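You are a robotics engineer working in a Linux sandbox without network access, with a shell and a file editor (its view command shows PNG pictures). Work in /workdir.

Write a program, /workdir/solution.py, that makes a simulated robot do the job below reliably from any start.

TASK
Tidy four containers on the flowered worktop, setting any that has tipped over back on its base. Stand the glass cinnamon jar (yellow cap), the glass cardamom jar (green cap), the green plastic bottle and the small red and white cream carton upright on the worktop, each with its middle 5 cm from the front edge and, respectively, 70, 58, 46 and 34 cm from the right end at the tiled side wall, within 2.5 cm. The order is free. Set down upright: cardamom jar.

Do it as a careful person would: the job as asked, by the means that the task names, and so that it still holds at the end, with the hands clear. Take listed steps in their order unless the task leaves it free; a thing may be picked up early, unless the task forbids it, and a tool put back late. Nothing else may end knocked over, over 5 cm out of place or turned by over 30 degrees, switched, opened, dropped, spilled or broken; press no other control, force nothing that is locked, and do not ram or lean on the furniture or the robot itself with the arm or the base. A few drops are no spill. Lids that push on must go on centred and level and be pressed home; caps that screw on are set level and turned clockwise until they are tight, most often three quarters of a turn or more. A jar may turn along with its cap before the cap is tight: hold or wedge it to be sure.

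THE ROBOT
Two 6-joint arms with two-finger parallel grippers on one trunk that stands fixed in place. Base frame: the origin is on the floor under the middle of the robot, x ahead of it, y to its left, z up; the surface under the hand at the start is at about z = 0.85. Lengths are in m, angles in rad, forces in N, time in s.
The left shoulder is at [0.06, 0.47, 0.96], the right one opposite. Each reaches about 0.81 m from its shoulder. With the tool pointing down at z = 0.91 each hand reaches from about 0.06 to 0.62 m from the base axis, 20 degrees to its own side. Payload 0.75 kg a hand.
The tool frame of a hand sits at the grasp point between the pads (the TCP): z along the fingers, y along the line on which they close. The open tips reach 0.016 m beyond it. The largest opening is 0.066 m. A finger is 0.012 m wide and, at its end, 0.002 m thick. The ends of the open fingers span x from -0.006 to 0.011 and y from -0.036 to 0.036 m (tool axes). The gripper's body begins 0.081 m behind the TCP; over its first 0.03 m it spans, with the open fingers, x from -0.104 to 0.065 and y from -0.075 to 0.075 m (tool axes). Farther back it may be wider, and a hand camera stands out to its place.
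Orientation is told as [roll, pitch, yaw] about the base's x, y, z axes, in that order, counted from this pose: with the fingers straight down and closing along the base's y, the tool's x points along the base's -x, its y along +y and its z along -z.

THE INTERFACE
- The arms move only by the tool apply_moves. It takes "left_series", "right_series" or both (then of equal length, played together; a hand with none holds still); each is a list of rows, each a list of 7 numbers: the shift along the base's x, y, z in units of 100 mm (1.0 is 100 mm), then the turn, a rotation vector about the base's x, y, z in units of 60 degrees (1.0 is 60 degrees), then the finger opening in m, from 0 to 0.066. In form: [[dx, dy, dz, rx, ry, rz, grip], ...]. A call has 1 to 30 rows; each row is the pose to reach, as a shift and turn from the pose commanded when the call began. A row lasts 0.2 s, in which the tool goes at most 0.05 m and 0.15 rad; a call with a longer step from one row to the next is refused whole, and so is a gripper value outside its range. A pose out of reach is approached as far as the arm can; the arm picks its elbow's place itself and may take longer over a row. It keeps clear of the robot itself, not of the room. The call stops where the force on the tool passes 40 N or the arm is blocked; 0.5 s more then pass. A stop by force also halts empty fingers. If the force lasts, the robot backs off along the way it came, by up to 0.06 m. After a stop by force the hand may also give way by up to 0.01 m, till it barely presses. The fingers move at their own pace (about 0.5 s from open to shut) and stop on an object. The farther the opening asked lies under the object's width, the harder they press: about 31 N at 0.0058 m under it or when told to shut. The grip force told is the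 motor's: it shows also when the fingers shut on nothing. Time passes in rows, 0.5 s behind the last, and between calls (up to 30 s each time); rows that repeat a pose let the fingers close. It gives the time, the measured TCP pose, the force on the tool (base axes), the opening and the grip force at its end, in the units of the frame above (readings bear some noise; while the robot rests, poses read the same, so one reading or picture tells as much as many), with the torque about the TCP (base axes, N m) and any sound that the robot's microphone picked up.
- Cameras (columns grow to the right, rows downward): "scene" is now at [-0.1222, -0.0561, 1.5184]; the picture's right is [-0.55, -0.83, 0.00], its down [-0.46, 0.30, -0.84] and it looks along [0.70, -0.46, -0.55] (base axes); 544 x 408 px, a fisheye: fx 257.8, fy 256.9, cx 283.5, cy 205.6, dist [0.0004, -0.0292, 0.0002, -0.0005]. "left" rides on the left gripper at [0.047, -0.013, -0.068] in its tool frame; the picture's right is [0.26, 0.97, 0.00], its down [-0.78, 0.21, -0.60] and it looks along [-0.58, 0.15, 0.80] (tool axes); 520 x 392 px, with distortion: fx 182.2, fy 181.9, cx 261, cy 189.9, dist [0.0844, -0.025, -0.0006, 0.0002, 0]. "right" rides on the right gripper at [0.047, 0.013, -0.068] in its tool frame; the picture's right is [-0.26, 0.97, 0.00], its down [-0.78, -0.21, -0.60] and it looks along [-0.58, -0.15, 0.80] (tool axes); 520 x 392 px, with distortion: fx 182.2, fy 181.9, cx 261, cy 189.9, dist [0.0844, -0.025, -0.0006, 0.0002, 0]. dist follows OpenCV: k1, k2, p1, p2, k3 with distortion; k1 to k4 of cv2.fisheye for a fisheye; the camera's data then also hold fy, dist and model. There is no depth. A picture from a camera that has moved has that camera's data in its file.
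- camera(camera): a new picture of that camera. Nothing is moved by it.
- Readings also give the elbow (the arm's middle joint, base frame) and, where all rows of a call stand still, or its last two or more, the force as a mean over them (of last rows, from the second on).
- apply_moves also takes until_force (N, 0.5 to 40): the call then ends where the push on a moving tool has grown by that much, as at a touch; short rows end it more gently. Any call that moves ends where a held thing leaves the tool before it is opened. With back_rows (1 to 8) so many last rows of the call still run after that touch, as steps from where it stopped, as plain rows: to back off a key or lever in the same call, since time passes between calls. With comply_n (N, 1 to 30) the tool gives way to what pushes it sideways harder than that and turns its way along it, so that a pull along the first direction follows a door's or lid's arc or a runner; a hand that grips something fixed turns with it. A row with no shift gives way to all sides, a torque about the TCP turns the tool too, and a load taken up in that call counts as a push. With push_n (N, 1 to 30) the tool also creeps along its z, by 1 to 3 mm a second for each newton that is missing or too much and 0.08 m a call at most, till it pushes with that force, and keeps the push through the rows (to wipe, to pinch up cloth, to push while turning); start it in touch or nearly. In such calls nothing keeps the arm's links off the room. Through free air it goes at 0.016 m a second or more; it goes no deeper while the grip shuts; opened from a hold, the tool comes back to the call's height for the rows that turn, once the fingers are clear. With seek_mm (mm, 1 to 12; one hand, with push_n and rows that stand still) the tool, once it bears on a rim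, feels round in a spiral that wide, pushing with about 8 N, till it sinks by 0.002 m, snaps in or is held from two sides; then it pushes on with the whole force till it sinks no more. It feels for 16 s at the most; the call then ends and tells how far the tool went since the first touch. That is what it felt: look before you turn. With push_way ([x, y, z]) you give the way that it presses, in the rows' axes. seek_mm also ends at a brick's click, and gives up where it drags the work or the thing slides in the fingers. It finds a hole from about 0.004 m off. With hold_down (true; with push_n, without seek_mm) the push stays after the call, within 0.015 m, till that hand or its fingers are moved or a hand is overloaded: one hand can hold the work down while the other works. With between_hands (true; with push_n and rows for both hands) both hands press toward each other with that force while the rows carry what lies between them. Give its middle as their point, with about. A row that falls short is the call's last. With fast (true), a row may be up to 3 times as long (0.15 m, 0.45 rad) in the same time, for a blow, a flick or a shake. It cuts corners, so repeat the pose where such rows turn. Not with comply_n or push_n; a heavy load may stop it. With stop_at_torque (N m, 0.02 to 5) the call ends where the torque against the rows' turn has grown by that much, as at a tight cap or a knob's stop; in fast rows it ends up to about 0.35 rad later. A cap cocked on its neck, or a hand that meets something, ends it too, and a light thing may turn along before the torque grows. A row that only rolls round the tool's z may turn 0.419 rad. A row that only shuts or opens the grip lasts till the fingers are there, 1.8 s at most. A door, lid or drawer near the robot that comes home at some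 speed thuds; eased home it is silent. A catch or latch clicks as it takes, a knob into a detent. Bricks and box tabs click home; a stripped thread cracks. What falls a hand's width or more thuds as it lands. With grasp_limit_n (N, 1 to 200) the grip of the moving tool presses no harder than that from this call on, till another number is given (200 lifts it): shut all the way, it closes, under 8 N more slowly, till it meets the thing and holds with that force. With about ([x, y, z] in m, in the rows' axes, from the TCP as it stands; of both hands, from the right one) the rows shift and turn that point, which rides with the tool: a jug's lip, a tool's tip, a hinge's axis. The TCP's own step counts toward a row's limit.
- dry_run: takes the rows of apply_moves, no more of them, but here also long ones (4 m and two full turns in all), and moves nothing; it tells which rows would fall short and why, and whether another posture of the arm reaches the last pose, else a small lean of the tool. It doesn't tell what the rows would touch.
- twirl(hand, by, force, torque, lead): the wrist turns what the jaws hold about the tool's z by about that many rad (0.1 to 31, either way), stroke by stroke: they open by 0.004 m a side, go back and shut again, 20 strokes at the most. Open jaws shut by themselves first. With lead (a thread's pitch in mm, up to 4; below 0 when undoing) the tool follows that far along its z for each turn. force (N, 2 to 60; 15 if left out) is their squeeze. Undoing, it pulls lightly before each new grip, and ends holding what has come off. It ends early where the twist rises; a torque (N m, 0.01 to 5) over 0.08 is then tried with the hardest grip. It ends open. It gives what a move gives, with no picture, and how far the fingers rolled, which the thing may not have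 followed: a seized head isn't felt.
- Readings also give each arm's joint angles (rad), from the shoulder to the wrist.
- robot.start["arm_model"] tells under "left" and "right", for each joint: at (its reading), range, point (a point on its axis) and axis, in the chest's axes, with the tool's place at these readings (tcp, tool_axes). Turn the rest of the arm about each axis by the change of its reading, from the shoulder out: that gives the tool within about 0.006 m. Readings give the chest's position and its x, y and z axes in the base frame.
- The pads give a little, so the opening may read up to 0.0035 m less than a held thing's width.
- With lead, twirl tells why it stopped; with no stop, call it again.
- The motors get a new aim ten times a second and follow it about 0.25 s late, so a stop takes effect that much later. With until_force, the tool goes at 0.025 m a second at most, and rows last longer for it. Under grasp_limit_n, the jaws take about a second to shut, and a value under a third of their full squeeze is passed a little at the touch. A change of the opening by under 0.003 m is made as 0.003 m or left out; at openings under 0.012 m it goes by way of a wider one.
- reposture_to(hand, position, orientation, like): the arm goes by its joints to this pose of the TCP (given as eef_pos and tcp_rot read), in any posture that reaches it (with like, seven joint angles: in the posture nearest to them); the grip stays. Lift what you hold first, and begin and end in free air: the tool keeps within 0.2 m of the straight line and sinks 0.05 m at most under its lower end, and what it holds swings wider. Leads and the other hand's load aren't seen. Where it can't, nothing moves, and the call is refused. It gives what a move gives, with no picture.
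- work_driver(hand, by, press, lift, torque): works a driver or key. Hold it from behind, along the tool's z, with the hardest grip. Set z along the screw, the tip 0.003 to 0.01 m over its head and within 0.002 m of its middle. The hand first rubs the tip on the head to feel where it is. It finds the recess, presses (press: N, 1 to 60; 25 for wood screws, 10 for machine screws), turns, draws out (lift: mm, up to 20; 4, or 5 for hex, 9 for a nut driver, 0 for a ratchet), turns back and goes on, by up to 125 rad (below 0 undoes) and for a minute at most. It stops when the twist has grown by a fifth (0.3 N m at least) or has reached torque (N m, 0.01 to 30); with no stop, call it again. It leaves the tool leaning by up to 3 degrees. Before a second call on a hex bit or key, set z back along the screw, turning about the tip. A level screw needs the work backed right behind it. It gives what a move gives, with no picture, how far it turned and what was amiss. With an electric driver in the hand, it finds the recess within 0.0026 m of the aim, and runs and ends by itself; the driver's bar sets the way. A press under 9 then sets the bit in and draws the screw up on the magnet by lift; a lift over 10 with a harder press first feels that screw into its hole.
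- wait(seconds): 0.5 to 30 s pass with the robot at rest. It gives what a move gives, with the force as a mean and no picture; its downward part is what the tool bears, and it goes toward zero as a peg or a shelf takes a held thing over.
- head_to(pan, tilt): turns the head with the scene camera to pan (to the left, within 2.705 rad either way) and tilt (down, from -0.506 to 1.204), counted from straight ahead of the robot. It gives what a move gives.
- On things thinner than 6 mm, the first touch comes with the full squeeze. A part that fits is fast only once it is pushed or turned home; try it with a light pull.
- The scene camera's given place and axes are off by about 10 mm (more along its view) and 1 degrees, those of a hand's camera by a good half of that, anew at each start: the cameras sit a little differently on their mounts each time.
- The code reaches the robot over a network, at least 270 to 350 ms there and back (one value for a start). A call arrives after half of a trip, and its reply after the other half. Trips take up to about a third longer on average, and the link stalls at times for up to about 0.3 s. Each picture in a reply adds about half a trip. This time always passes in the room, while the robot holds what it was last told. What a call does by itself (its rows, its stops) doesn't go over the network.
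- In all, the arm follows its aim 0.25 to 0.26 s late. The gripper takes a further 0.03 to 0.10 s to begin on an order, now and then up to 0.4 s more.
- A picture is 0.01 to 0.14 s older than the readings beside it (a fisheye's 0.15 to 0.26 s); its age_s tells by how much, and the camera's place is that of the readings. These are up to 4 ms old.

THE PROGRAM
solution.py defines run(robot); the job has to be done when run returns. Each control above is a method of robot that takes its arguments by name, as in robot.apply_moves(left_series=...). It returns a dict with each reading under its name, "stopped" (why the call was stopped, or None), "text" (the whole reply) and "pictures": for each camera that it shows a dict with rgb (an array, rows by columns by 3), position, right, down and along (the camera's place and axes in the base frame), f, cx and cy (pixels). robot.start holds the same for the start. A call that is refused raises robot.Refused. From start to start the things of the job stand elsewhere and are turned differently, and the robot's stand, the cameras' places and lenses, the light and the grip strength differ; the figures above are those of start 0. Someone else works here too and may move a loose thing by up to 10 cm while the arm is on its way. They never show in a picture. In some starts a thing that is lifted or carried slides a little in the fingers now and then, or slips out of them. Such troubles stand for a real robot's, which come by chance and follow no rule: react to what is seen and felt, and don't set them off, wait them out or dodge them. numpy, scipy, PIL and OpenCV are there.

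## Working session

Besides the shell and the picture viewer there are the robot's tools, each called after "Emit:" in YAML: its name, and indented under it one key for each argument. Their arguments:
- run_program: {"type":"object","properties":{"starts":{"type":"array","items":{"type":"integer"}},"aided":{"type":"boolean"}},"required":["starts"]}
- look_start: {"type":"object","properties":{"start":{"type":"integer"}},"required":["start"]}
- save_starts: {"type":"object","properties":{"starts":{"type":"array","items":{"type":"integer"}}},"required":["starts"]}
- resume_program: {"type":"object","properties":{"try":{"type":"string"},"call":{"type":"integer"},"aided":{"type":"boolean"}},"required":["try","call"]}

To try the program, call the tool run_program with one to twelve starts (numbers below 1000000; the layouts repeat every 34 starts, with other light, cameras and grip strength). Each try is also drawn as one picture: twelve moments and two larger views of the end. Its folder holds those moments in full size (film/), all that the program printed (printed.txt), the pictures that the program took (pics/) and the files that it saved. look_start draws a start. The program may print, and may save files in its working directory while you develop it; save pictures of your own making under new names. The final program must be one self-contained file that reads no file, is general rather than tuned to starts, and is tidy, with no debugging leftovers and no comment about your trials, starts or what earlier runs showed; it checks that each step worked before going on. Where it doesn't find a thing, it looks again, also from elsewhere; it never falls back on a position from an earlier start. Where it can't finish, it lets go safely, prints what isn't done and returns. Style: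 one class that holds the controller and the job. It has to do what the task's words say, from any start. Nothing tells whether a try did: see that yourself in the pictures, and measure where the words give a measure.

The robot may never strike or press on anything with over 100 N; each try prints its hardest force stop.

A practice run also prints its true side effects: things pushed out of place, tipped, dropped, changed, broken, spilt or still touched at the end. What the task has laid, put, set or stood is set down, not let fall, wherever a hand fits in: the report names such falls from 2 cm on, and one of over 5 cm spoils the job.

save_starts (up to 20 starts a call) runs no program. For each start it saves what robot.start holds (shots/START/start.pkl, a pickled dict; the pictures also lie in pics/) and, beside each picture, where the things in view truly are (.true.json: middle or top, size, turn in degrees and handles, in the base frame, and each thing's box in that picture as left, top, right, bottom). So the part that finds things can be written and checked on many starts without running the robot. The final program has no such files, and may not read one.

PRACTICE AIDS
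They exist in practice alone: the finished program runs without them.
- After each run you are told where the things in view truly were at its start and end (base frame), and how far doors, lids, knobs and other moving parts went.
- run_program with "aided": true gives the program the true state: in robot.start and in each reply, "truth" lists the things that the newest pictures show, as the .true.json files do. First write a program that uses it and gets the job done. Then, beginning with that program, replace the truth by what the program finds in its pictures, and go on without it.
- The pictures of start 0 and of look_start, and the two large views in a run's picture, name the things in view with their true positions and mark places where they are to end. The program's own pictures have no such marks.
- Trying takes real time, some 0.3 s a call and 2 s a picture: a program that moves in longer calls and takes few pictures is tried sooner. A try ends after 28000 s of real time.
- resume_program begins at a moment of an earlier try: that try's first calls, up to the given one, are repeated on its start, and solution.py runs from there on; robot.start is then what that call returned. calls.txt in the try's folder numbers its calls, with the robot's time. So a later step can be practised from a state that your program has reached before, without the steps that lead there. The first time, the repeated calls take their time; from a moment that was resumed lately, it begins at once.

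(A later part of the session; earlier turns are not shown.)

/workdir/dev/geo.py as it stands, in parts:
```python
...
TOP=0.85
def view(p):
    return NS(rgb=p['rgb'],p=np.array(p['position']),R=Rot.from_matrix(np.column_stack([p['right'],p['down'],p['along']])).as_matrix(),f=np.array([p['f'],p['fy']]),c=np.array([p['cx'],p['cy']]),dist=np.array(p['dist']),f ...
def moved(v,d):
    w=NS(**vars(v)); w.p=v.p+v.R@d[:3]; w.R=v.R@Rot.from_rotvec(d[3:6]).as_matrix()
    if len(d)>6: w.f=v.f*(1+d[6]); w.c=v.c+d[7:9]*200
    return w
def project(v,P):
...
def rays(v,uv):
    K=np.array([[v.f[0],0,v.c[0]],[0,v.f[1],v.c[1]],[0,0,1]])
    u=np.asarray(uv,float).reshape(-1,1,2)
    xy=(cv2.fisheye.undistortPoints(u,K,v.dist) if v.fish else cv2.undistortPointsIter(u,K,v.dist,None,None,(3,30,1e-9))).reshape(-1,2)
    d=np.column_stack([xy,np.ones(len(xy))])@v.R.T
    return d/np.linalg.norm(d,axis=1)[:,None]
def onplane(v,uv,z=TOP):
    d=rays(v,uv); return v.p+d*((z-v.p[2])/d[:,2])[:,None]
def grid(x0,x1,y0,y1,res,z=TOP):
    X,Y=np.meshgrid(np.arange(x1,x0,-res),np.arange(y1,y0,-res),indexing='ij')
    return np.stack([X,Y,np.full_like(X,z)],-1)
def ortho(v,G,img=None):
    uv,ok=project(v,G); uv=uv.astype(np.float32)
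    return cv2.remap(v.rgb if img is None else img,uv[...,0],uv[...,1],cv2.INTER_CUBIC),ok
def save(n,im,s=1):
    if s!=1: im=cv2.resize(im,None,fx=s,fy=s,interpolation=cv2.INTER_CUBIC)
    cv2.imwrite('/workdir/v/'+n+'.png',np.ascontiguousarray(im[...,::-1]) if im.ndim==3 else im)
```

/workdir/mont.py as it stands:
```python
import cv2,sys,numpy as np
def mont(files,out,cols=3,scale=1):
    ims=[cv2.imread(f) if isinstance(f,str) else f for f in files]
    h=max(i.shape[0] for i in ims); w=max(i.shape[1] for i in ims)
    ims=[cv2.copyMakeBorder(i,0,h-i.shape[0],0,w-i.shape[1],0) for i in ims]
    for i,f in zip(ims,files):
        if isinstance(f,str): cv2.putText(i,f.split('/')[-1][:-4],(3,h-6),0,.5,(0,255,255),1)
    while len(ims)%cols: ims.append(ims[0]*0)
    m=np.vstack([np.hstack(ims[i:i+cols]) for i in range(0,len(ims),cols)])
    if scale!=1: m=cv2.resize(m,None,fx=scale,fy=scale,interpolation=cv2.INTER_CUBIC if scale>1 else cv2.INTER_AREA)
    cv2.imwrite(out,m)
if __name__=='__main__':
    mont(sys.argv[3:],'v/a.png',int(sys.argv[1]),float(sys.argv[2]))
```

Emit:
run_program:
  starts: [3,11,20,34]
  aided: true

```text
start 3: the program ran to its end; ended at 94 s after 59 calls; force stops 0; side effects: none; picture: runs/004_start3/film.png
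truly, at the start (base frame, m): spice jar middle [0.361, 0.052, 0.872], turned -90.0 degrees; front worktop top [0.345, 0.25, 0.85], turned -90.0 degrees; cardamom jar middle [0.36, -0.102, 0.872], turned -90.0 degrees; washing-up liquid middle [0.378, -0.291, 0.875], turned -90.0 degrees; single cream carton middle [0.435, -0.488, 0.916], turned 91.0 degrees; lid middle [0.435, -0.488, 0.981], turned 91.0 degrees; plastic milk jug middle [0.561, 0.555, 0.925], turned 120.0 degrees; pitted date middle [0.521, -0.29, 0.858], turned 0.0 degrees; blender jar middle [0.587, 0.27, 1.068], turned -90.0 degrees; blender lid middle [0.588, 0.269, 1.17], turned -90.0 degrees; blender drive coupling middle [0.588, 0.269, 0.968], turned to 0.0 degrees (shut 0.0, open 360.0); lid shutter middle [0.604, 0.274, 1.181], slid to 0.0 (shut 0.0, open 0.014); tall glass middle [0.54, 0.68, 0.918], turned -90.0 degrees; blender cord middle [0.598, -0.282, 0.863]; blender base middle [0.588, 0.269, 0.919], turned -90.0 degrees; blender speed dial middle [0.517, 0.221, 0.89], turned to 0.0 degrees (shut 0.0, open 100.0)
truly, at the end (base frame, m): spice jar middle [0.361, 0.052, 0.872], turned -90.0 degrees; front worktop top [0.345, 0.25, 0.85], turned -90.0 degrees; cardamom jar middle [0.36, -0.102, 0.872], turned -90.0 degrees; washing-up liquid middle [0.378, -0.291, 0.875], turned -90.0 degrees; single cream carton middle [0.435, -0.488, 0.916], turned 91.0 degrees; lid middle [0.317, 0.052, 0.872], turned -90.0 degrees; lid middle [0.435, -0.488, 0.981], turned 91.0 degrees; lid middle [0.315, -0.102, 0.872], turned -90.0 degrees; pitted date middle [0.44, 0.08, 0.858], turned 0.0 degrees; pitted date middle [0.44, -0.09, 0.858], turned 0.0 degrees; blender speed dial middle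 [0.517, 0.221, 0.89], turned to 0.0 degrees (shut 0.0, open 100.0); pitted date middle [0.521, -0.29, 0.858], turned 0.0 degrees; blender jar middle [0.587, 0.27, 1.068], turned -90.0 degrees; blender plug middle [0.58, -0.658, 1.02], turned -180.0 degrees; blender base middle [0.588, 0.269, 0.919], turned -90.0 degrees; blender cord middle [0.598, -0.282, 0.863]
truly, parts that move: blender drive coupling turns from 0 (shut) to 360 (open) degrees: 0 at the start, 0 to 0 on the way, 0 at the end; lid shutter slides from 0 (shut) to 14 (open) mm: 0 at the start, 0 to 0 on the way, 0 at the end; blender speed dial turns from 0 (shut) to 100 (open) degrees: 0 at the start, 0 to 0 on the way, 0 at the end; microwave power dial turns from 0 (shut) to 180 (open) degrees: 180 at the start, 180 to 180 on the way, 180 at the end; microwave timer dial turns from 0 (shut) to 300 (open) degrees: 0 at the start, 0 to 0 on the way, 0 at the end; microwave door turns from 0 (shut) to 100 (open) degrees: 0 at the start, 0 to 0 on the way, 0 at the end

start 11: the program ran to its end; ended at 91 s after 59 calls; force stops 0; side effects: none; picture: runs/004_start11/film.png
truly, at the start (base frame, m): spice jar middle [0.411, 0.052, 0.872], turned -90.0 degrees; front worktop top [0.395, 0.25, 0.85], turned -90.0 degrees; cardamom jar middle [0.41, -0.102, 0.872], turned -90.0 degrees; washing-up liquid middle [0.428, -0.291, 0.875], turned -90.0 degrees; single cream carton middle [0.496, -0.396, 0.916], turned 113.0 degrees; lid middle [0.496, -0.396, 0.981], turned 113.0 degrees; plastic milk jug middle [0.611, 0.555, 0.925], turned 120.0 degrees; lid middle [0.365, -0.102, 0.872], turned -90.0 degrees; blender lid middle [0.638, 0.268, 1.17], turned -90.0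 degrees; blender jar middle [0.638, 0.269, 1.068], turned -90.0 degrees; lid shutter middle [0.654, 0.274, 1.181], slid to 0.0 (shut 0.0, open 0.014); tall glass middle [0.59, 0.68, 0.918], turned -90.0 degrees; pitted date middle [0.571, -0.29, 0.858], turned 0.0 degrees; blender base middle [0.638, 0.269, 0.919], turned -90.0 degrees; blender speed dial middle [0.567, 0.221, 0.89], turned to 0.0 degrees (shut 0.0, open 100.0); lid middle [0.367, 0.052, 0.872], turned -90.0 degrees
truly, at the end (base frame, m): spice jar middle [0.411, 0.052, 0.872], turned -90.0 degrees; cardamom jar middle [0.41, -0.102, 0.872], turned -90.0 degrees; washing-up liquid middle [0.428, -0.291, 0.875], turned -90.0 degrees; single cream carton middle [0.496, -0.396, 0.916], turned 113.0 degrees; lid middle [0.367, 0.052, 0.872], turned -90.0 degrees; lid middle [0.496, -0.396, 0.981], turned 113.0 degrees; lid middle [0.365, -0.102, 0.872], turned -90.0 degrees; pitted date middle [0.49, 0.08, 0.858], turned 0.0 degrees; pitted date middle [0.49, -0.09, 0.858], turned 0.0 degrees; blender speed dial middle [0.567, 0.221, 0.89], turned to 0.0 degrees (shut 0.0, open 100.0); blender plug middle [0.63, -0.658, 1.02], turned 180.0 degrees; blender jar middle [0.638, 0.269, 1.068], turned -90.0 degrees; blender cord middle [0.648, -0.282, 0.863]; blender base middle [0.638, 0.269, 0.919], turned -90.0 degrees
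truly, parts that move: lid shutter slides from 0 (shut) to 14 (open) mm: 0 at the start, 0 to 0 on the way, 0 at the end; blender speed dial turns from 0 (shut) to 100 (open) degrees: 0 at the start, 0 to 0 on the way, 0 at the end; microwave power dial turns from 0 (shut) to 180 (open) degrees: 180 at the start, 180 to 180 on the way, 180 at the end; microwave timer dial turns from 0 (shut) to 300 (open) degrees: 0 at the start, 0 to 0 on the way, 0 at the end; microwave door turns from 0 (shut) to 100 (open) degrees: 0 at the start, 0 to 0 on the way, 0 at the end

start 20: the program ran to its end; ended at 88 s after 59 calls; force stops 2, the hardest at 40 N; side effects: none; picture: runs/004_start20/film.png
truly, at the start (base frame, m): spice jar middle [0.411, 0.102, 0.872], turned -90.0 degrees; front worktop top [0.395, 0.3, 0.85], turned -90.0 degrees; cardamom jar middle [0.41, -0.052, 0.872], turned -90.0 degrees; washing-up liquid middle [0.421, -0.234, 0.875], turned -83.0 degrees; single cream carton middle [0.481, -0.306, 0.916], turned 118.0 degrees; lid middle [0.481, -0.306, 0.981], turned 118.0 degrees; lid middle [0.367, 0.102, 0.872], turned -90.0 degrees; lid middle [0.365, -0.052, 0.872], turned -90.0 degrees; pitted date middle [0.49, 0.13, 0.858], turned 0.0 degrees; pitted date middle [0.572, -0.24, 0.858], turned 0.0 degrees; pitted date middle [0.49, -0.04, 0.858], turned 0.0 degrees; blender cord middle [0.648, -0.232, 0.863]; blender speed dial middle [0.567, 0.271, 0.89], turned to 0.0 degrees (shut 0.0, open 100.0); microwave power dial middle [0.773, -0.301, 1.034], turned to 180.0 degrees (shut 0.0, open 180.0); blender jar middle [0.637, 0.32, 1.068], turned -90.0 degrees
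truly, at the end (base frame, m): spice jar middle [0.411, 0.102, 0.872], turned -90.0 degrees; cardamom jar middle [0.41, -0.052, 0.872], turned -90.0 degrees; washing-up liquid middle [0.421, -0.234, 0.875], turned -83.0 degrees; single cream carton middle [0.481, -0.306, 0.916], turned 118.0 degrees; lid middle [0.367, 0.102, 0.872], turned -90.0 degrees; lid middle [0.365, -0.052, 0.872], turned -90.0 degrees; lid middle [0.481, -0.306, 0.981], turned 118.0 degrees; pitted date middle [0.49, 0.13, 0.858], turned 0.0 degrees; pitted date middle [0.49, -0.04, 0.858], turned 0.0 degrees; blender speed dial middle [0.567, 0.271, 0.89], turned to 0.0 degrees (shut 0.0, open 100.0); blender plug middle [0.63, -0.608, 1.02], turned -180.0 degrees; blender jar middle [0.637, 0.32, 1.068], turned -90.0 degrees
truly, parts that move: blender speed dial turns from 0 (shut) to 100 (open) degrees: 0 at the start, 0 to 0 on the way, 0 at the end; microwave power dial turns from 0 (shut) to 180 (open) degrees: 180 at the start, 180 to 180 on the way, 180 at the end; lid shutter slides from 0 (shut) to 14 (open) mm: 0 at the start, 0 to 0 on the way, 0 at the end; microwave timer dial turns from 0 (shut) to 300 (open) degrees: 0 at the start, 0 to 0 on the way, 0 at the end; microwave door turns from 0 (shut) to 100 (open) degrees: 0 at the start, 0 to 0 on the way, 0 at the end
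18 apply_moves stopped in row 8 (right hand): the force on the tool passed its limit at 40 N (the readings are from after the stop); the commanded pose is now the measured one
20 apply_moves stopped in row 3 (right hand): the force on the tool passed its limit at 40 N (the readings are from after the stop); the commanded pose is now the measured one

start 34: the program ran to its end; ended at 91 s after 59 calls; force stops 0; side effects: none; picture: runs/004_start34/film.png
truly, at the start (base frame, m): spice jar middle [0.361, 0.102, 0.872], turned -90.0 degrees; front worktop top [0.345, 0.3, 0.85], turned -90.0 degrees; cardamom jar middle [0.36, -0.052, 0.872], turned -90.0 degrees; washing-up liquid middle [0.366, -0.183, 0.875], turned -97.0 degrees; single cream carton middle [0.351, -0.282, 0.878], turned -118.0 degrees; lid middle [0.294, -0.253, 0.877], turned -118.0 degrees; lid middle [0.317, 0.102, 0.872], turned -90.0 degrees; lid middle [0.315, -0.052, 0.872], turned -90.0 degrees; pitted date middle [0.44, 0.13, 0.858], turned 0.0 degrees; pitted date middle [0.44, -0.04, 0.858], turned 0.0 degrees; pitted date middle [0.521, -0.24, 0.858], turned 4.0 degrees; blender cord middle [0.598, -0.232, 0.863]; blender speed dial middle [0.517, 0.271, 0.89], turned to 0.0 degrees (shut 0.0, open 100.0); blender jar middle [0.587, 0.32, 1.068], turned -90.0 degrees; microwave power dial middle [0.723, -0.301, 1.034], turned to 180.0 degrees (shut 0.0, open 180.0); blender lid middle [0.588, 0.319, 1.17], turned -90.0 degrees
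truly, at the end (base frame, m): spice jar middle [0.361, 0.102, 0.872], turned -90.0 degrees; cardamom jar middle [0.36, -0.052, 0.872], turned -90.0 degrees; washing-up liquid middle [0.366, -0.183, 0.875], turned -97.0 degrees; single cream carton middle [0.351, -0.282, 0.878], turned -118.0 degrees; lid middle [0.317, 0.102, 0.872], turned -90.0 degrees; lid middle [0.315, -0.052, 0.872], turned -90.0 degrees; pitted date middle [0.44, 0.13, 0.858], turned 0.0 degrees; pitted date middle [0.44, -0.04, 0.858], turned 0.0 degrees; lid middle [0.294, -0.253, 0.877], turned -118.0 degrees; blender plug middle [0.58, -0.608, 1.02], turned -180.0 degrees; blender jar middle [0.587, 0.32, 1.068], turned -90.0 degrees; blender cord middle [0.598, -0.232, 0.863]; blender base middle [0.588, 0.319, 0.919], turned -90.0 degrees; blender lid middle [0.588, 0.319, 1.17], turned -90.0 degrees; microwave power dial middle [0.723, -0.301, 1.034], turned to 180.0 degrees (shut 0.0, open 180.0)
truly, parts that move: blender speed dial turns from 0 (shut) to 100 (open) degrees: 0 at the start, 0 to 0 on the way, 0 at the end; microwave power dial turns from 0 (shut) to 180 (open) degrees: 180 at the start, 180 to 180 on the way, 180 at the end; lid shutter slides from 0 (shut) to 14 (open) mm: 0 at the start, 0 to 0 on the way, 0 at the end; microwave timer dial turns from 0 (shut) to 300 (open) degrees: 0 at the start, 0 to 0 on the way, 0 at the end; microwave door turns from 0 (shut) to 100 (open) degrees: 0 at the start, 0 to 0 on the way, 0 at the end
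```

```bash
cd /workdir; python3 -c "
import pickle
L=pickle.load(open('runs/004_start20/log.pkl','rb'))
for i in (15,16,18,20,22):
    o=L[i][2]; print(i,o['right_eef_pos'],o['right_tcp_rot'],o['right_ft_force'],o['right_joint angles'],o['stopped'] is not None)
import numpy as np
for s in (3,11,20,34):
    L=pickle.load(open(f'runs/004_start{s}/log.pkl','rb'))
    print(s,[int(np.linalg.norm(o['right_ft_force'])) for n,k,o in L if n=='apply_moves'])
"; ls runs/004_start20/pics | grep png | head -12; python3 mont.py 3 1 runs/004_start{3,11,20,34}/pics/00[5-7]_scene.png $(ls runs/004_start20/pics/*right.png | sed -n 3,4p)
```

```text
15 [0.2938, -0.405, 1.2092] [0.002, -0.038, -0.002] [1.5, -1.5, 5.7] [0.278, -0.286, 0.0, 1.356, -0.009, 2.037, 0.276] False
16 [0.3783, -0.3591, 1.0935] [-0.005, 0.369, 0.0] [-16.9, -4.9, -10.9] [0.279, 0.164, 0.0, 1.293, 0.106, 2.039, 0.307] False
18 [0.409, -0.1628, 1.0682] [0.019, 0.328, -0.018] [24.5, 18.0, 8.8] [0.632, 0.639, 0.0, 0.623, 0.25, 2.121, 0.756] True
20 [0.4081, -0.1294, 1.0693] [0.059, 0.272, -0.021] [24.4, 19.1, 9.4] [0.684, 0.705, 0.0, 0.487, 0.258, 2.107, 0.829] True
22 [0.328, -0.0554, 0.9714] [-0.011, -0.002, 0.012] [14.1, 22.5, 2.6] [1.0, 0.501, 0.0, 1.15, -0.007, 1.499, 0.988] False
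3 [4, 12, 19, 6, 21, 35, 35, 26, 20, 9, 7, 17, 16, 18, 14, 15, 15, 5, 6, 3, 3, 2, 1, 1, 1, 1]
11 [7, 9, 18, 6, 19, 32, 35, 22, 16, 8, 8, 16, 14, 15, 9, 12, 13, 14, 4, 3, 4, 3, 2, 2, 5, 4]
20 [2, 21, 20, 6, 20, 31, 32, 26, 17, 9, 8, 17, 14, 15, 11, 14, 14, 15, 10, 9, 8, 7, 7, 6, 4, 4]
34 [2, 20, 18, 5, 18, 32, 29, 24, 19, 9, 7, 16, 14, 15, 13, 13, 14, 12, 12, 9, 8, 8, 6, 5, 4, 3]
000_left.png
000_right.png
000_scene.png
006_scene.png
008_scene.png
010_scene.png
012_scene.png
014_scene.png
019_right.png
021_right.png
023_right.png
026_right.png
```

View /workdir/v/a.png

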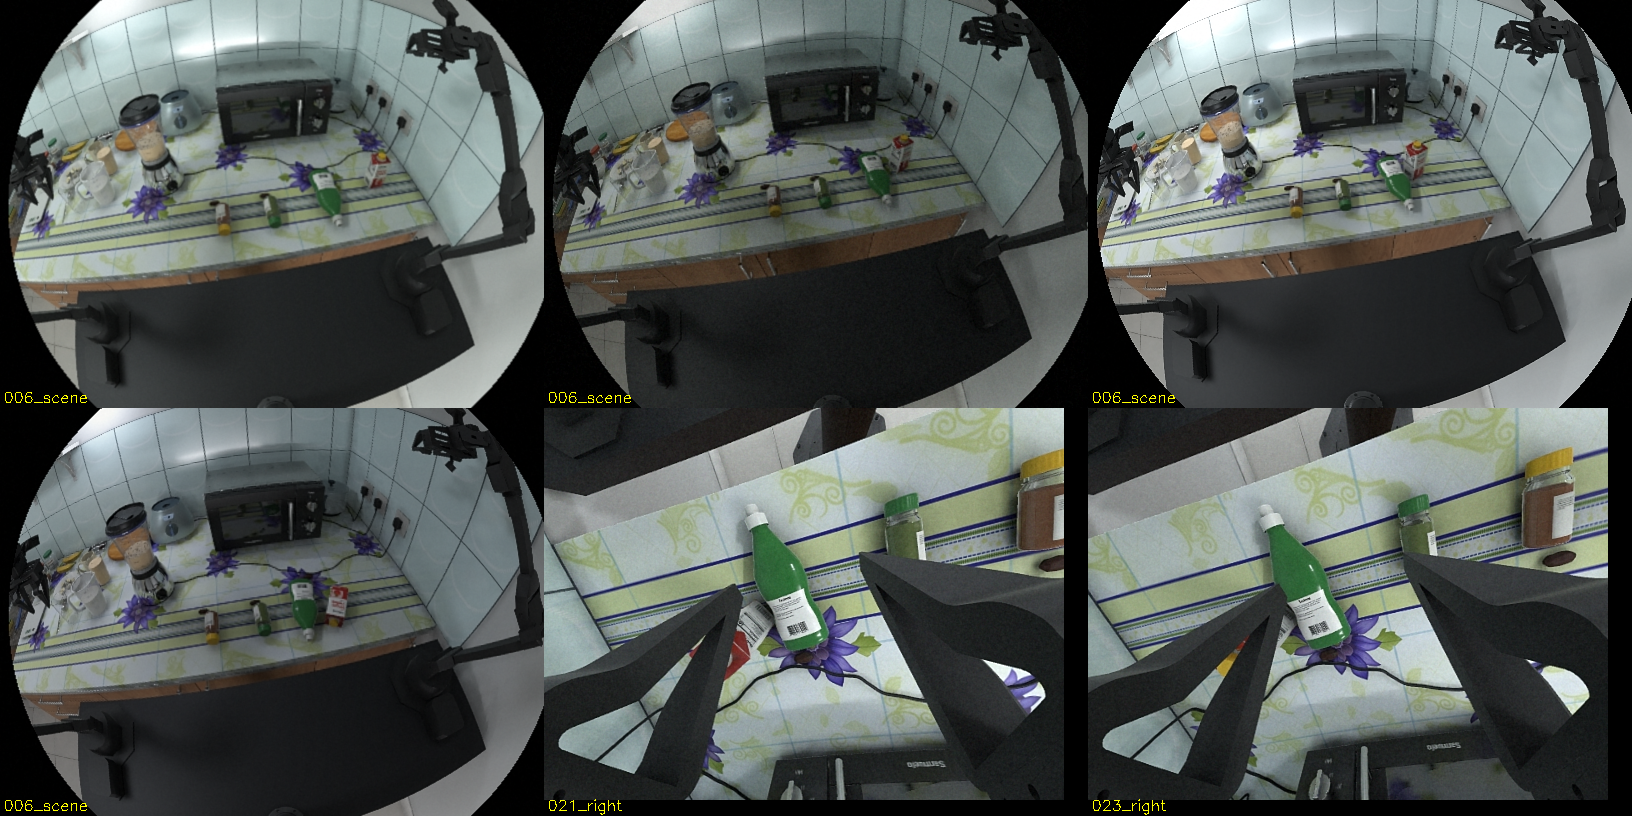

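```bash
cd /workdir/dev; cat > t2.py <<'E'
from geo import *
import sys,time
def band(o,s1=1.,s2=6):
    g=np.log(o.astype(np.float32).mean(-1)+12)
    g=cv2.GaussianBlur(g,(0,0),s1)-cv2.GaussianBlur(g,(0,0),s2)
    return np.clip(128+g*250,0,255).astype(np.uint8)
def calib(V,edge,wall,n=6,verbose=True):
    d=np.zeros(n); res=.003
    G=grid(.1,.85,-.8,.9,res)
    for it in range(3):
        W=[moved(v,d) for v in V]
        O=[ortho(w,G) for w in W]
        B=[band(o) for o,k in O]
        m=(G[...,0]>edge+.02)&(G[...,0]<edge+.47)&(G[...,1]>wall+.03)&((G[...,1]<wall+.82)|(G[...,0]<edge+.27))
        pts=cv2.goodFeaturesToTrack(B[0],400,.002,7,mask=m.astype(np.uint8),blockSize=9)
        M=[]
        toW=lambda q:np.column_stack([G[0,0,0]-q[:,1]*res,G[0,0,1]-q[:,0]*res,np.full(len(q),TOP)])
        for j in range(1,len(V)):
            q,st,err=cv2.calcOpticalFlowPyrLK(B[0],B[j],pts,None,winSize=(21,21),maxLevel=2 if it==0 else 0)
            ok=cv2.erode((O[0][1]&O[j][1]).astype(np.uint8),np.ones((29,29)))
            a=pts[:,0]; b=q[:,0]; k=(st[:,0]>0)&(ok[a[:,1].astype(int),a[:,0].astype(int)]>0)
            M.append((j,project(W[0],toW(a[k]))[0],project(W[j],toW(b[k]))[0]))
        sig=np.array([.012,.012,.02,.02,.02,.02,.01,.01,.01])[:n]
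        def f(d):
            w0=moved(V[0],d)
            return np.concatenate([(project(moved(V[j],d),onplane(w0,a))[0]-b).ravel()/.2 for j,a,b in M]+[d/sig])
        r=least_squares(f,d,loss='cauchy' if it else 'soft_l1',x_scale=sig); d=r.x
    if verbose: print(np.round(d*1000,1),'med',np.median(abs(r.fun))*.2,'sd',np.round(np.sqrt(np.diag(np.linalg.inv(r.jac.T@r.jac)))*1000,1))
    return d
def load(s):
    L=pickle.load(open(f'../runs/004_start{s}/log.pkl','rb'))
    T=[t for t in L[0][2]['truth'] if t['name']=='front worktop'][0]['top']
    return L,T[0]-.125,T[1]-.92
if __name__=='__main__':
  ims=[]
  for s in (3,11,20,34):
    L,edge,wall=load(s)
    V=[view(o['pictures']['scene']) for n,k,o in L[1:] if 'scene' in o['pictures']]
    t=time.time(); calib(V,edge,wall,9); calib([V[0],V[1],V[2]],edge,wall); d=calib(V,edge,wall); print(time.time()-t)
    G=grid(edge-.06,edge+.5,wall-.06,wall+1.1,.0015)
    o,ok=ortho(moved(V[0],d),G); o=np.ascontiguousarray(o)
    o[int(round(.5/.0015)),::6]=(255,0,0); o[::6,int(round(1.1/.0015))]=(255,0,0); ims.append(o)
  save('a',np.vstack([np.hstack(ims[:2]),np.hstack(ims[2:])]))
E
python3 t2.py
```

```text
[12.4 -6.9 -8.7  9.5 15.1 -4.4 -0.8  5.1  7.5] med 0.13499990917307514 sd [0.2 0.3 0.5 0.4 0.5 0.1 0.5 0.8 0.8]
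[11.7  0.3  2.1 10.7  8.8 -7.1] med 0.17276579696485328 sd [ 2.2 10.4 10.1  0.3 15.6 19.5]
[11.5 -8.9 -8.9 11.9 12.1 -4.1] med 0.15224940440293722 sd [0.2 0.2 0.1 0.2 0.2 0.1]
1.3971807956695557
[ 2.1  1.6 11.3 -4.7 -9.  13.7 -1.1  3.7  6.7] med 0.19079620623949722 sd [0.2 0.3 0.5 0.4 0.5 0.1 0.5 0.8 0.7]
[  1.4  -3.    9.5  -3.4 -16.8   7.8] med 0.2439302816003419 sd [ 2.8 12.  11.3  0.4 18.3 23.2]
[  1.4  -0.1  10.7  -2.1 -11.   14. ] med 0.20227211596707662 sd [0.2 0.2 0.1 0.2 0.2 0.1]
1.1889071464538574
[20.7  3.1 -1.1 -3.6  1.2 -5.7 -1.6  5.2  6.2] med 0.15710971123635886 sd [0.3 0.3 0.6 0.5 0.6 0.1 0.6 0.9 0.8]
[21.1  1.3 -0.5 -3.3  1.1 -0.6] med 0.19268620050196716 sd [ 1.8 10.5 10.2  0.3 12.4 15.7]
[19.9  1.4 -2.3 -1.7 -2.1 -5.4] med 0.16850475544133303 sd [0.2 0.2 0.1 0.3 0.2 0.1]
1.258702039718628
[ 2.4 -3.7 17.6 -2.7  0.3 12.  -3.4  3.5  8.1] med 0.14539302079600702 sd [0.2 0.3 0.6 0.4 0.5 0.1 0.6 0.8 0.8]
[ 1.1 -4.4 18.1 -1.7 -7.8  4.9] med 0.18949785381174422 sd [ 2.3 14.4 13.2  0.3 14.  17.7]
[ 1.7 -5.9 14.6  0.2 -1.7 12.2] med 0.16218955659566348 sd [0.2 0.2 0.1 0.2 0.2 0.1]
1.1332669258117676
```

View /workdir/v/a.png

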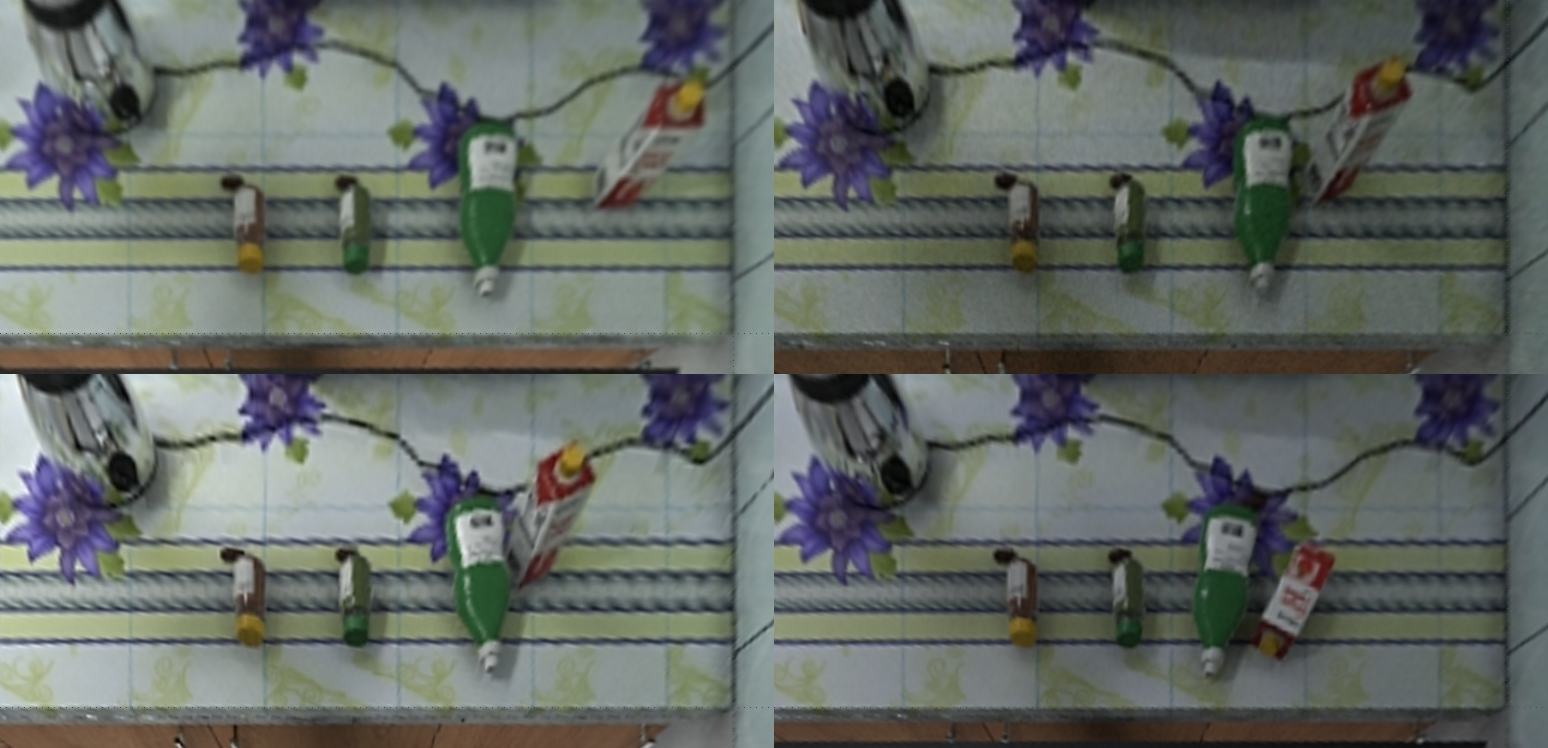

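```bash
cd /workdir/dev; cat > t3.py <<'E'
from geo import *
from t2 import load
L,e,w=load(3)
I=[(L[i-1][2]['right_gripper_width'],o['pictures']['right']) for i,(n,k,o) in enumerate(L) if i and 'right' in o['pictures']]
print([g for g,p in I])
S=np.array([p['rgb'] for g,p in I if g>.065]).astype(float)
ims=[S.mean(0),I[-3][1]['rgb'],I[-2][1]['rgb'],np.array([o['pictures']['left']['rgb'] for n,k,o in L if 'left' in o['pictures']]).mean(0)]
out=[]
for im in ims:
    im=(255*(im/255.)**.6).astype(np.uint8)[110:330,110:420]
    im=cv2.resize(im,None,fx=2.6,fy=2.6,interpolation=cv2.INTER_CUBIC)
    for u in range(120,420,20):
        x=int((u-110+.5)*2.6); im[::8,x]=(255,0,0); cv2.putText(im,str(u),(x-12,10),0,.35,(255,255,0))
    for v in range(120,330,20):
        y=int((v-110+.5)*2.6); im[y,::8]=(255,0,0); cv2.putText(im,str(v),(0,y+4),0,.35,(255,255,0))
    out.append(im)
save('a',np.vstack([np.hstack(out[:2]),np.hstack(out[2:])]))
E
python3 t3.py
```

```text
[0.066, 0.066, 0.066, 0.066, 0.066, 0.066, 0.066, 0.066, 0.066, 0.066, 0.066, 0.066, 0.04, 0.015, 0.0658]
```

View /workdir/v/a.png

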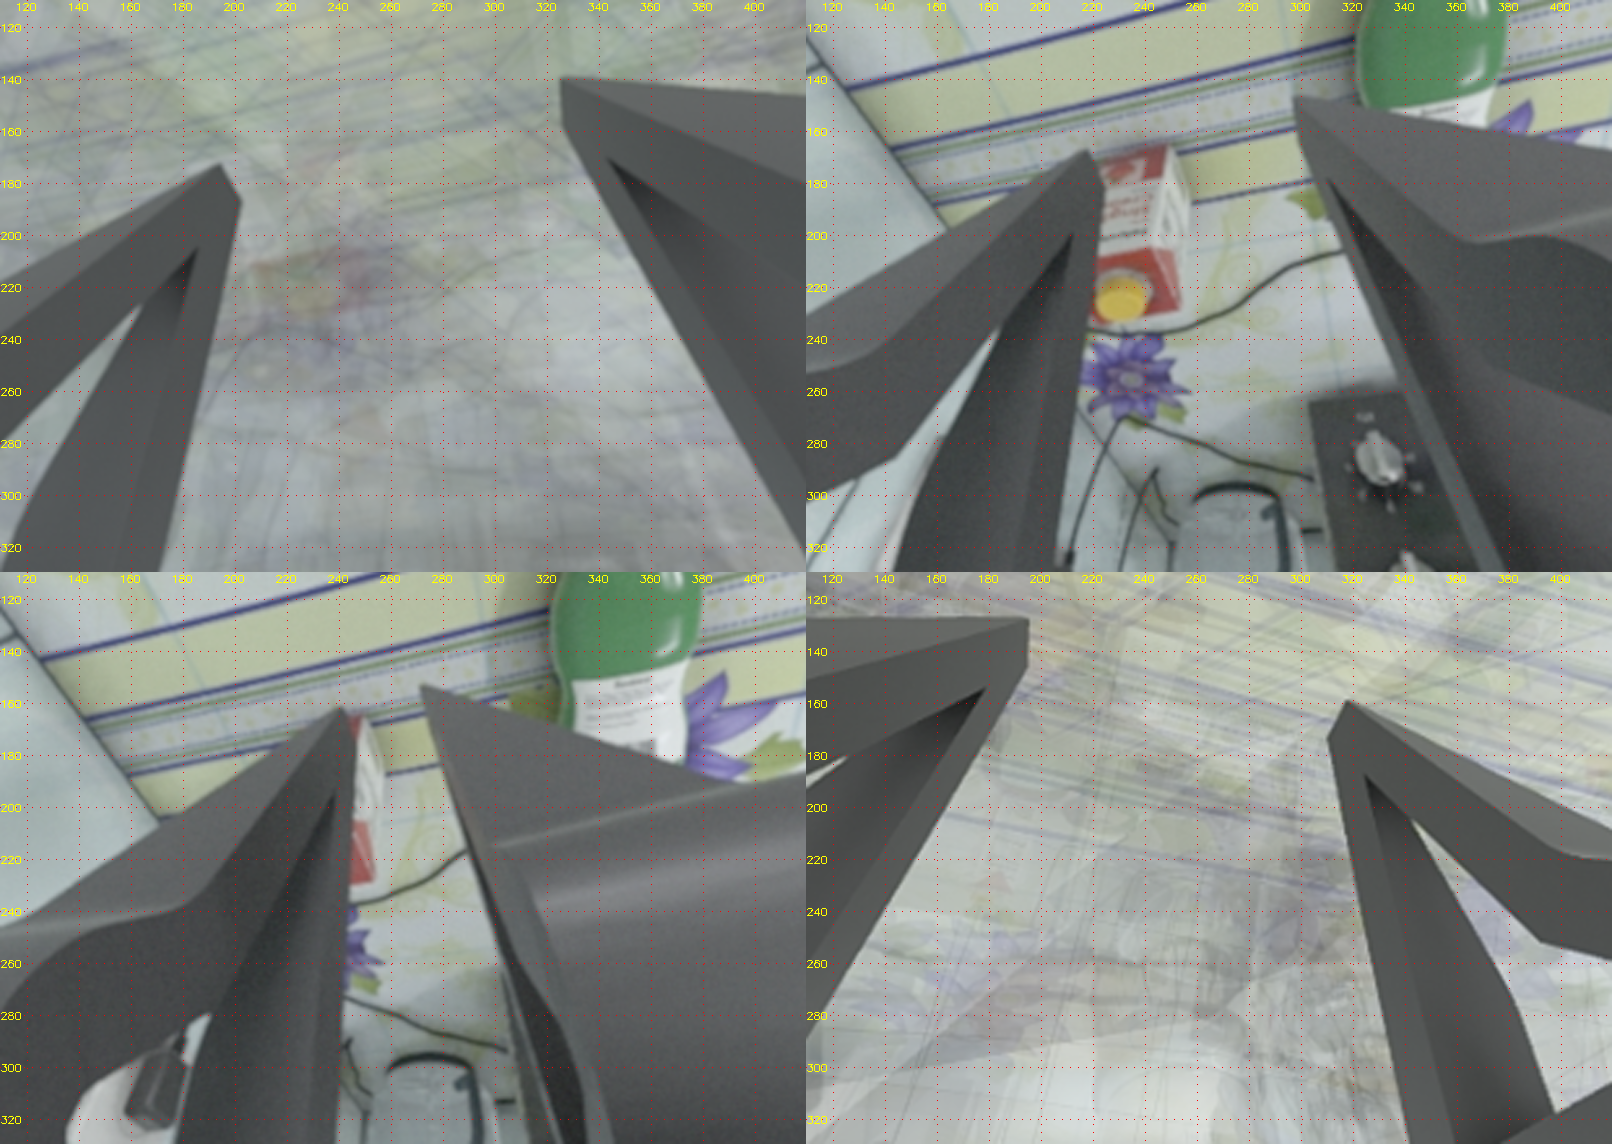

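```bash
cd /workdir/dev; cat > t4.py <<'E'
from geo import *
from t2 import load
import os,itertools
from scipy.optimize import minimize
from scipy.ndimage import map_coordinates
DOWN=np.diag([-1.,1,-1])
def toolview(pic,st,h):
    v=view(pic); R=Rot.from_euler('xyz',st[h+'_tcp_rot']).as_matrix()@DOWN
    v.p=R.T@(v.p-np.array(st[h+'_eef_pos'])); v.R=R.T@v.R; v.g=st[h+'_gripper_width']; return v
L,e,w=load(3)
Rv=[toolview(o['pictures']['right'],L[i-1][2],'right') for i,(n,k,o) in enumerate(L) if i and 'right' in o['pictures']]
Lv=[toolview(o['pictures']['left'],L[i-1][2],'left') for i,(n,k,o) in enumerate(L) if i and 'left' in o['pictures']]
print(Rv[0].p,Rv[5].p,Lv[0].p)
obs=[(0,Rv[0],-1,[(110,215),(194,172),(203,187),(171,329)]),(0,Rv[0],1,[(419,146),(325,139),(325.5,157),(419,322)]),
(0,Rv[-3],-1,[(110,230),(218,166.5),(225,182),(205,329)]),(0,Rv[-3],1,[(419,167),(297,146),(299,163),(376,329)]),
(0,Rv[-2],-1,[(130,241),(241,161),(247,176),(239,329)]),(0,Rv[-2],1,[(380,188),(271.5,152.5),(275,169),(297,225)]),
(1,Lv[0],-1,[(110,127),(195,127),(195,145),(110,277)]),(1,Lv[0],1,[(419,205),(317.5,159),(310,174),(341,329)])]
def verts(S,side,g): return np.column_stack([S[:,0],side*(S[:,1]+g/2),S[:,2]])
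def shape(x): return np.array([[x[0],x[1],-.015],[x[2],x[3],x[4]],[x[5],x[3],x[4]],[x[6],x[7],-.035]])
def ld(v,P,Q,uv):
    n=np.cross(P-v.p,Q-v.p); n/=np.linalg.norm(n); return rays(v,uv)@n*182
sig=np.array([.004]*3+[.008]*3)
def f(x):
    S=shape(x); r=[]
    for h,v,side,P in obs:
        w=moved(v,x[8+6*h:14+6*h]); Q=verts(S,side,v.g)
        for k in range(3): r+=list(ld(w,Q[k],Q[k+1],P[k:k+2])/.5)
    return np.r_[r,x[8:14]/sig,x[14:]/sig,(x[4]-.016)/.0005,(x[2]+x[5]-.005)/.001]
r=least_squares(f,np.r_[.016,.013,.008,0,.016,-.003,-.02,0,np.zeros(12)]); print(shape(r.x).round(4),r.x[8:].round(4),abs(r.fun).max())
x0=r.x[:8]
def outline(S,g):
    P=[];T=[]
    for side in(-1,1):
        Q=verts(S,side,g)
        for k,ts in enumerate([np.linspace(.1,.95,12),np.linspace(.2,.8,4),np.linspace(.04,.9,14)]):
            P+=[Q[k]+t*(Q[k+1]-Q[k]) for t in ts]; T+=[(Q[k+1]-Q[k])*.01*side]*len(ts)
    return np.array(P),np.array(T)
def fit(v,S):
    P,T=outline(S,v.g); a=project(v,P)[0]; t=project(v,P+T)[0]-a; n=np.column_stack([-t[:,1],t[:,0]])/np.linalg.norm(t,axis=1)[:,None]
    g=np.log(v.rgb.astype(np.float32).max(-1)+10)
    def sc(uv,im,o): 
        s=lambda q:map_coordinates(im,[q[...,1],q[...,0]],order=1,mode='nearest')
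        return np.clip(s(uv+o*n)-s(uv-o*n),-.1,.6).mean(-1)
    D=np.array(list(itertools.product(np.arange(-.018,.0181,.0015),repeat=3)))
    s=sc(project(v,P[None]-(D@v.R.T)[:,None])[0],cv2.GaussianBlur(g,(0,0),1.5),3)
    d=np.r_[D[s.argmax()],0,0,0]
    g=cv2.GaussianBlur(v.rgb.astype(np.float32).mean(-1),(0,0),.8)
    for it in range(3):
        a=project(moved(v,d),P)[0]; o=np.arange(-4,4.01,.1); q=a[:,None]+o[None,:,None]*n[:,None]
        s_=lambda q:map_coordinates(g,[q[...,1],q[...,0]],order=3,mode='nearest')
        c=s_(q+n[:,None])-s_(q-n[:,None]); E=q[np.arange(len(q)),c.argmax(1)]
        r=least_squares(lambda d:np.r_[((project(moved(v,d),P)[0]-E)*n).sum(1)/.3,d/np.array([.006]*3+[.008]*3)],d,loss='cauchy',x_scale=.003); d=r.x
    return d,E,n,s.max(),np.median(abs(r.fun))*.3
Vs=[Rv[-3],Rv[-2],Rv[-1]]
for s in sorted(os.listdir('../shots')):
    st=pickle.load(open(f'../shots/{s}/start.pkl','rb'))
    Vs+=[toolview(st['pictures'][h],st,h) for h in('left','right')]
for rep in range(2):
    F=[fit(v,shape(x0)) for v in Vs]
    D=np.array([f[0] for f in F]); print(D[:3].round(4)); print('mean',D[3:].mean(0).round(4),'sd',D[3:].std(0).round(4),'max',abs(D).max(0).round(4),'score',np.sort([f[3] for f in F])[:5].round(2),'res',np.sort([f[4] for f in F])[[0,40,-3,-2,-1]].round(2))
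    def g(x):
        r=[]
        for i,(v,(d,E,n,_,_)) in enumerate(zip(Vs[:30],F)):
            j=max(0,i-2); d=x[8+6*j:14+6*j]
            r+=[((project(moved(v,d),outline(shape(x),v.g)[0])[0]-E)*n).sum(1)/.3,d/sig]
        return np.concatenate(r)
    r=least_squares(g,np.r_[x0,D[2:30].ravel()],loss='soft_l1',x_scale=.003,max_nfev=15); x0=r.x[:8]; print(shape(x0).round(4))
E
time python3 t4.py
```

```text
[ 0.04759765  0.01150604 -0.06779222] [ 0.04829162  0.01199887 -0.06874654] [ 0.04819968 -0.01493919 -0.06700762]
[[ 0.0145  0.0131 -0.015 ]
 [ 0.0076  0.0004  0.0161]
 [-0.0025  0.0004  0.0161]
 [-0.0226  0.0067 -0.035 ]] [ 0.0001 -0.0003  0.001  -0.0054  0.0153  0.0067  0.006   0.01   -0.0052
  0.0082 -0.0096 -0.0003] 5.338921673667923
[[ 0.0056 -0.0007 -0.0008 -0.0185 -0.0348  0.0221]
 [ 0.0019  0.0053 -0.0158  0.0084 -0.     -0.0154]
 [ 0.0036 -0.001   0.0006 -0.0122 -0.0177  0.0112]]
mean [ 0.0003  0.0005 -0.0005 -0.0132  0.002  -0.    ] sd [0.0042 0.003  0.0071 0.007  0.0214 0.0079] max [0.0101 0.0082 0.0187 0.0279 0.0502 0.0221] score [0.48 0.49 0.49 0.5  0.5 ] res [0.1  0.15 0.28 0.35 0.95]
[[ 0.0157  0.0153 -0.015 ]
 [ 0.0102  0.0002  0.015 ]
 [-0.0001  0.0002  0.015 ]
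 [-0.0184  0.0053 -0.035 ]]
[[ 0.0016 -0.0012 -0.0008 -0.0008 -0.0038  0.0068]
 [ 0.0011 -0.0015 -0.0035 -0.013   0.002   0.0089]
 [ 0.0011 -0.0012 -0.0008  0.0031 -0.0019  0.0067]]
mean [ 0.0003  0.0001 -0.0018 -0.0014  0.0021  0.    ] sd [0.0032 0.0032 0.007  0.0059 0.0095 0.0058] max [0.0076 0.0084 0.0195 0.0174 0.0232 0.017 ] score [0.48 0.5  0.5  0.5  0.5 ] res [0.08 0.11 0.19 0.19 0.19]
[[ 0.016   0.0156 -0.015 ]
 [ 0.0101  0.0001  0.0166]
 [-0.0002  0.0001  0.0166]
 [-0.0188  0.0052 -0.035 ]]
real	1m13.247s
user	1m4.053s
sys	0m3.745s
```

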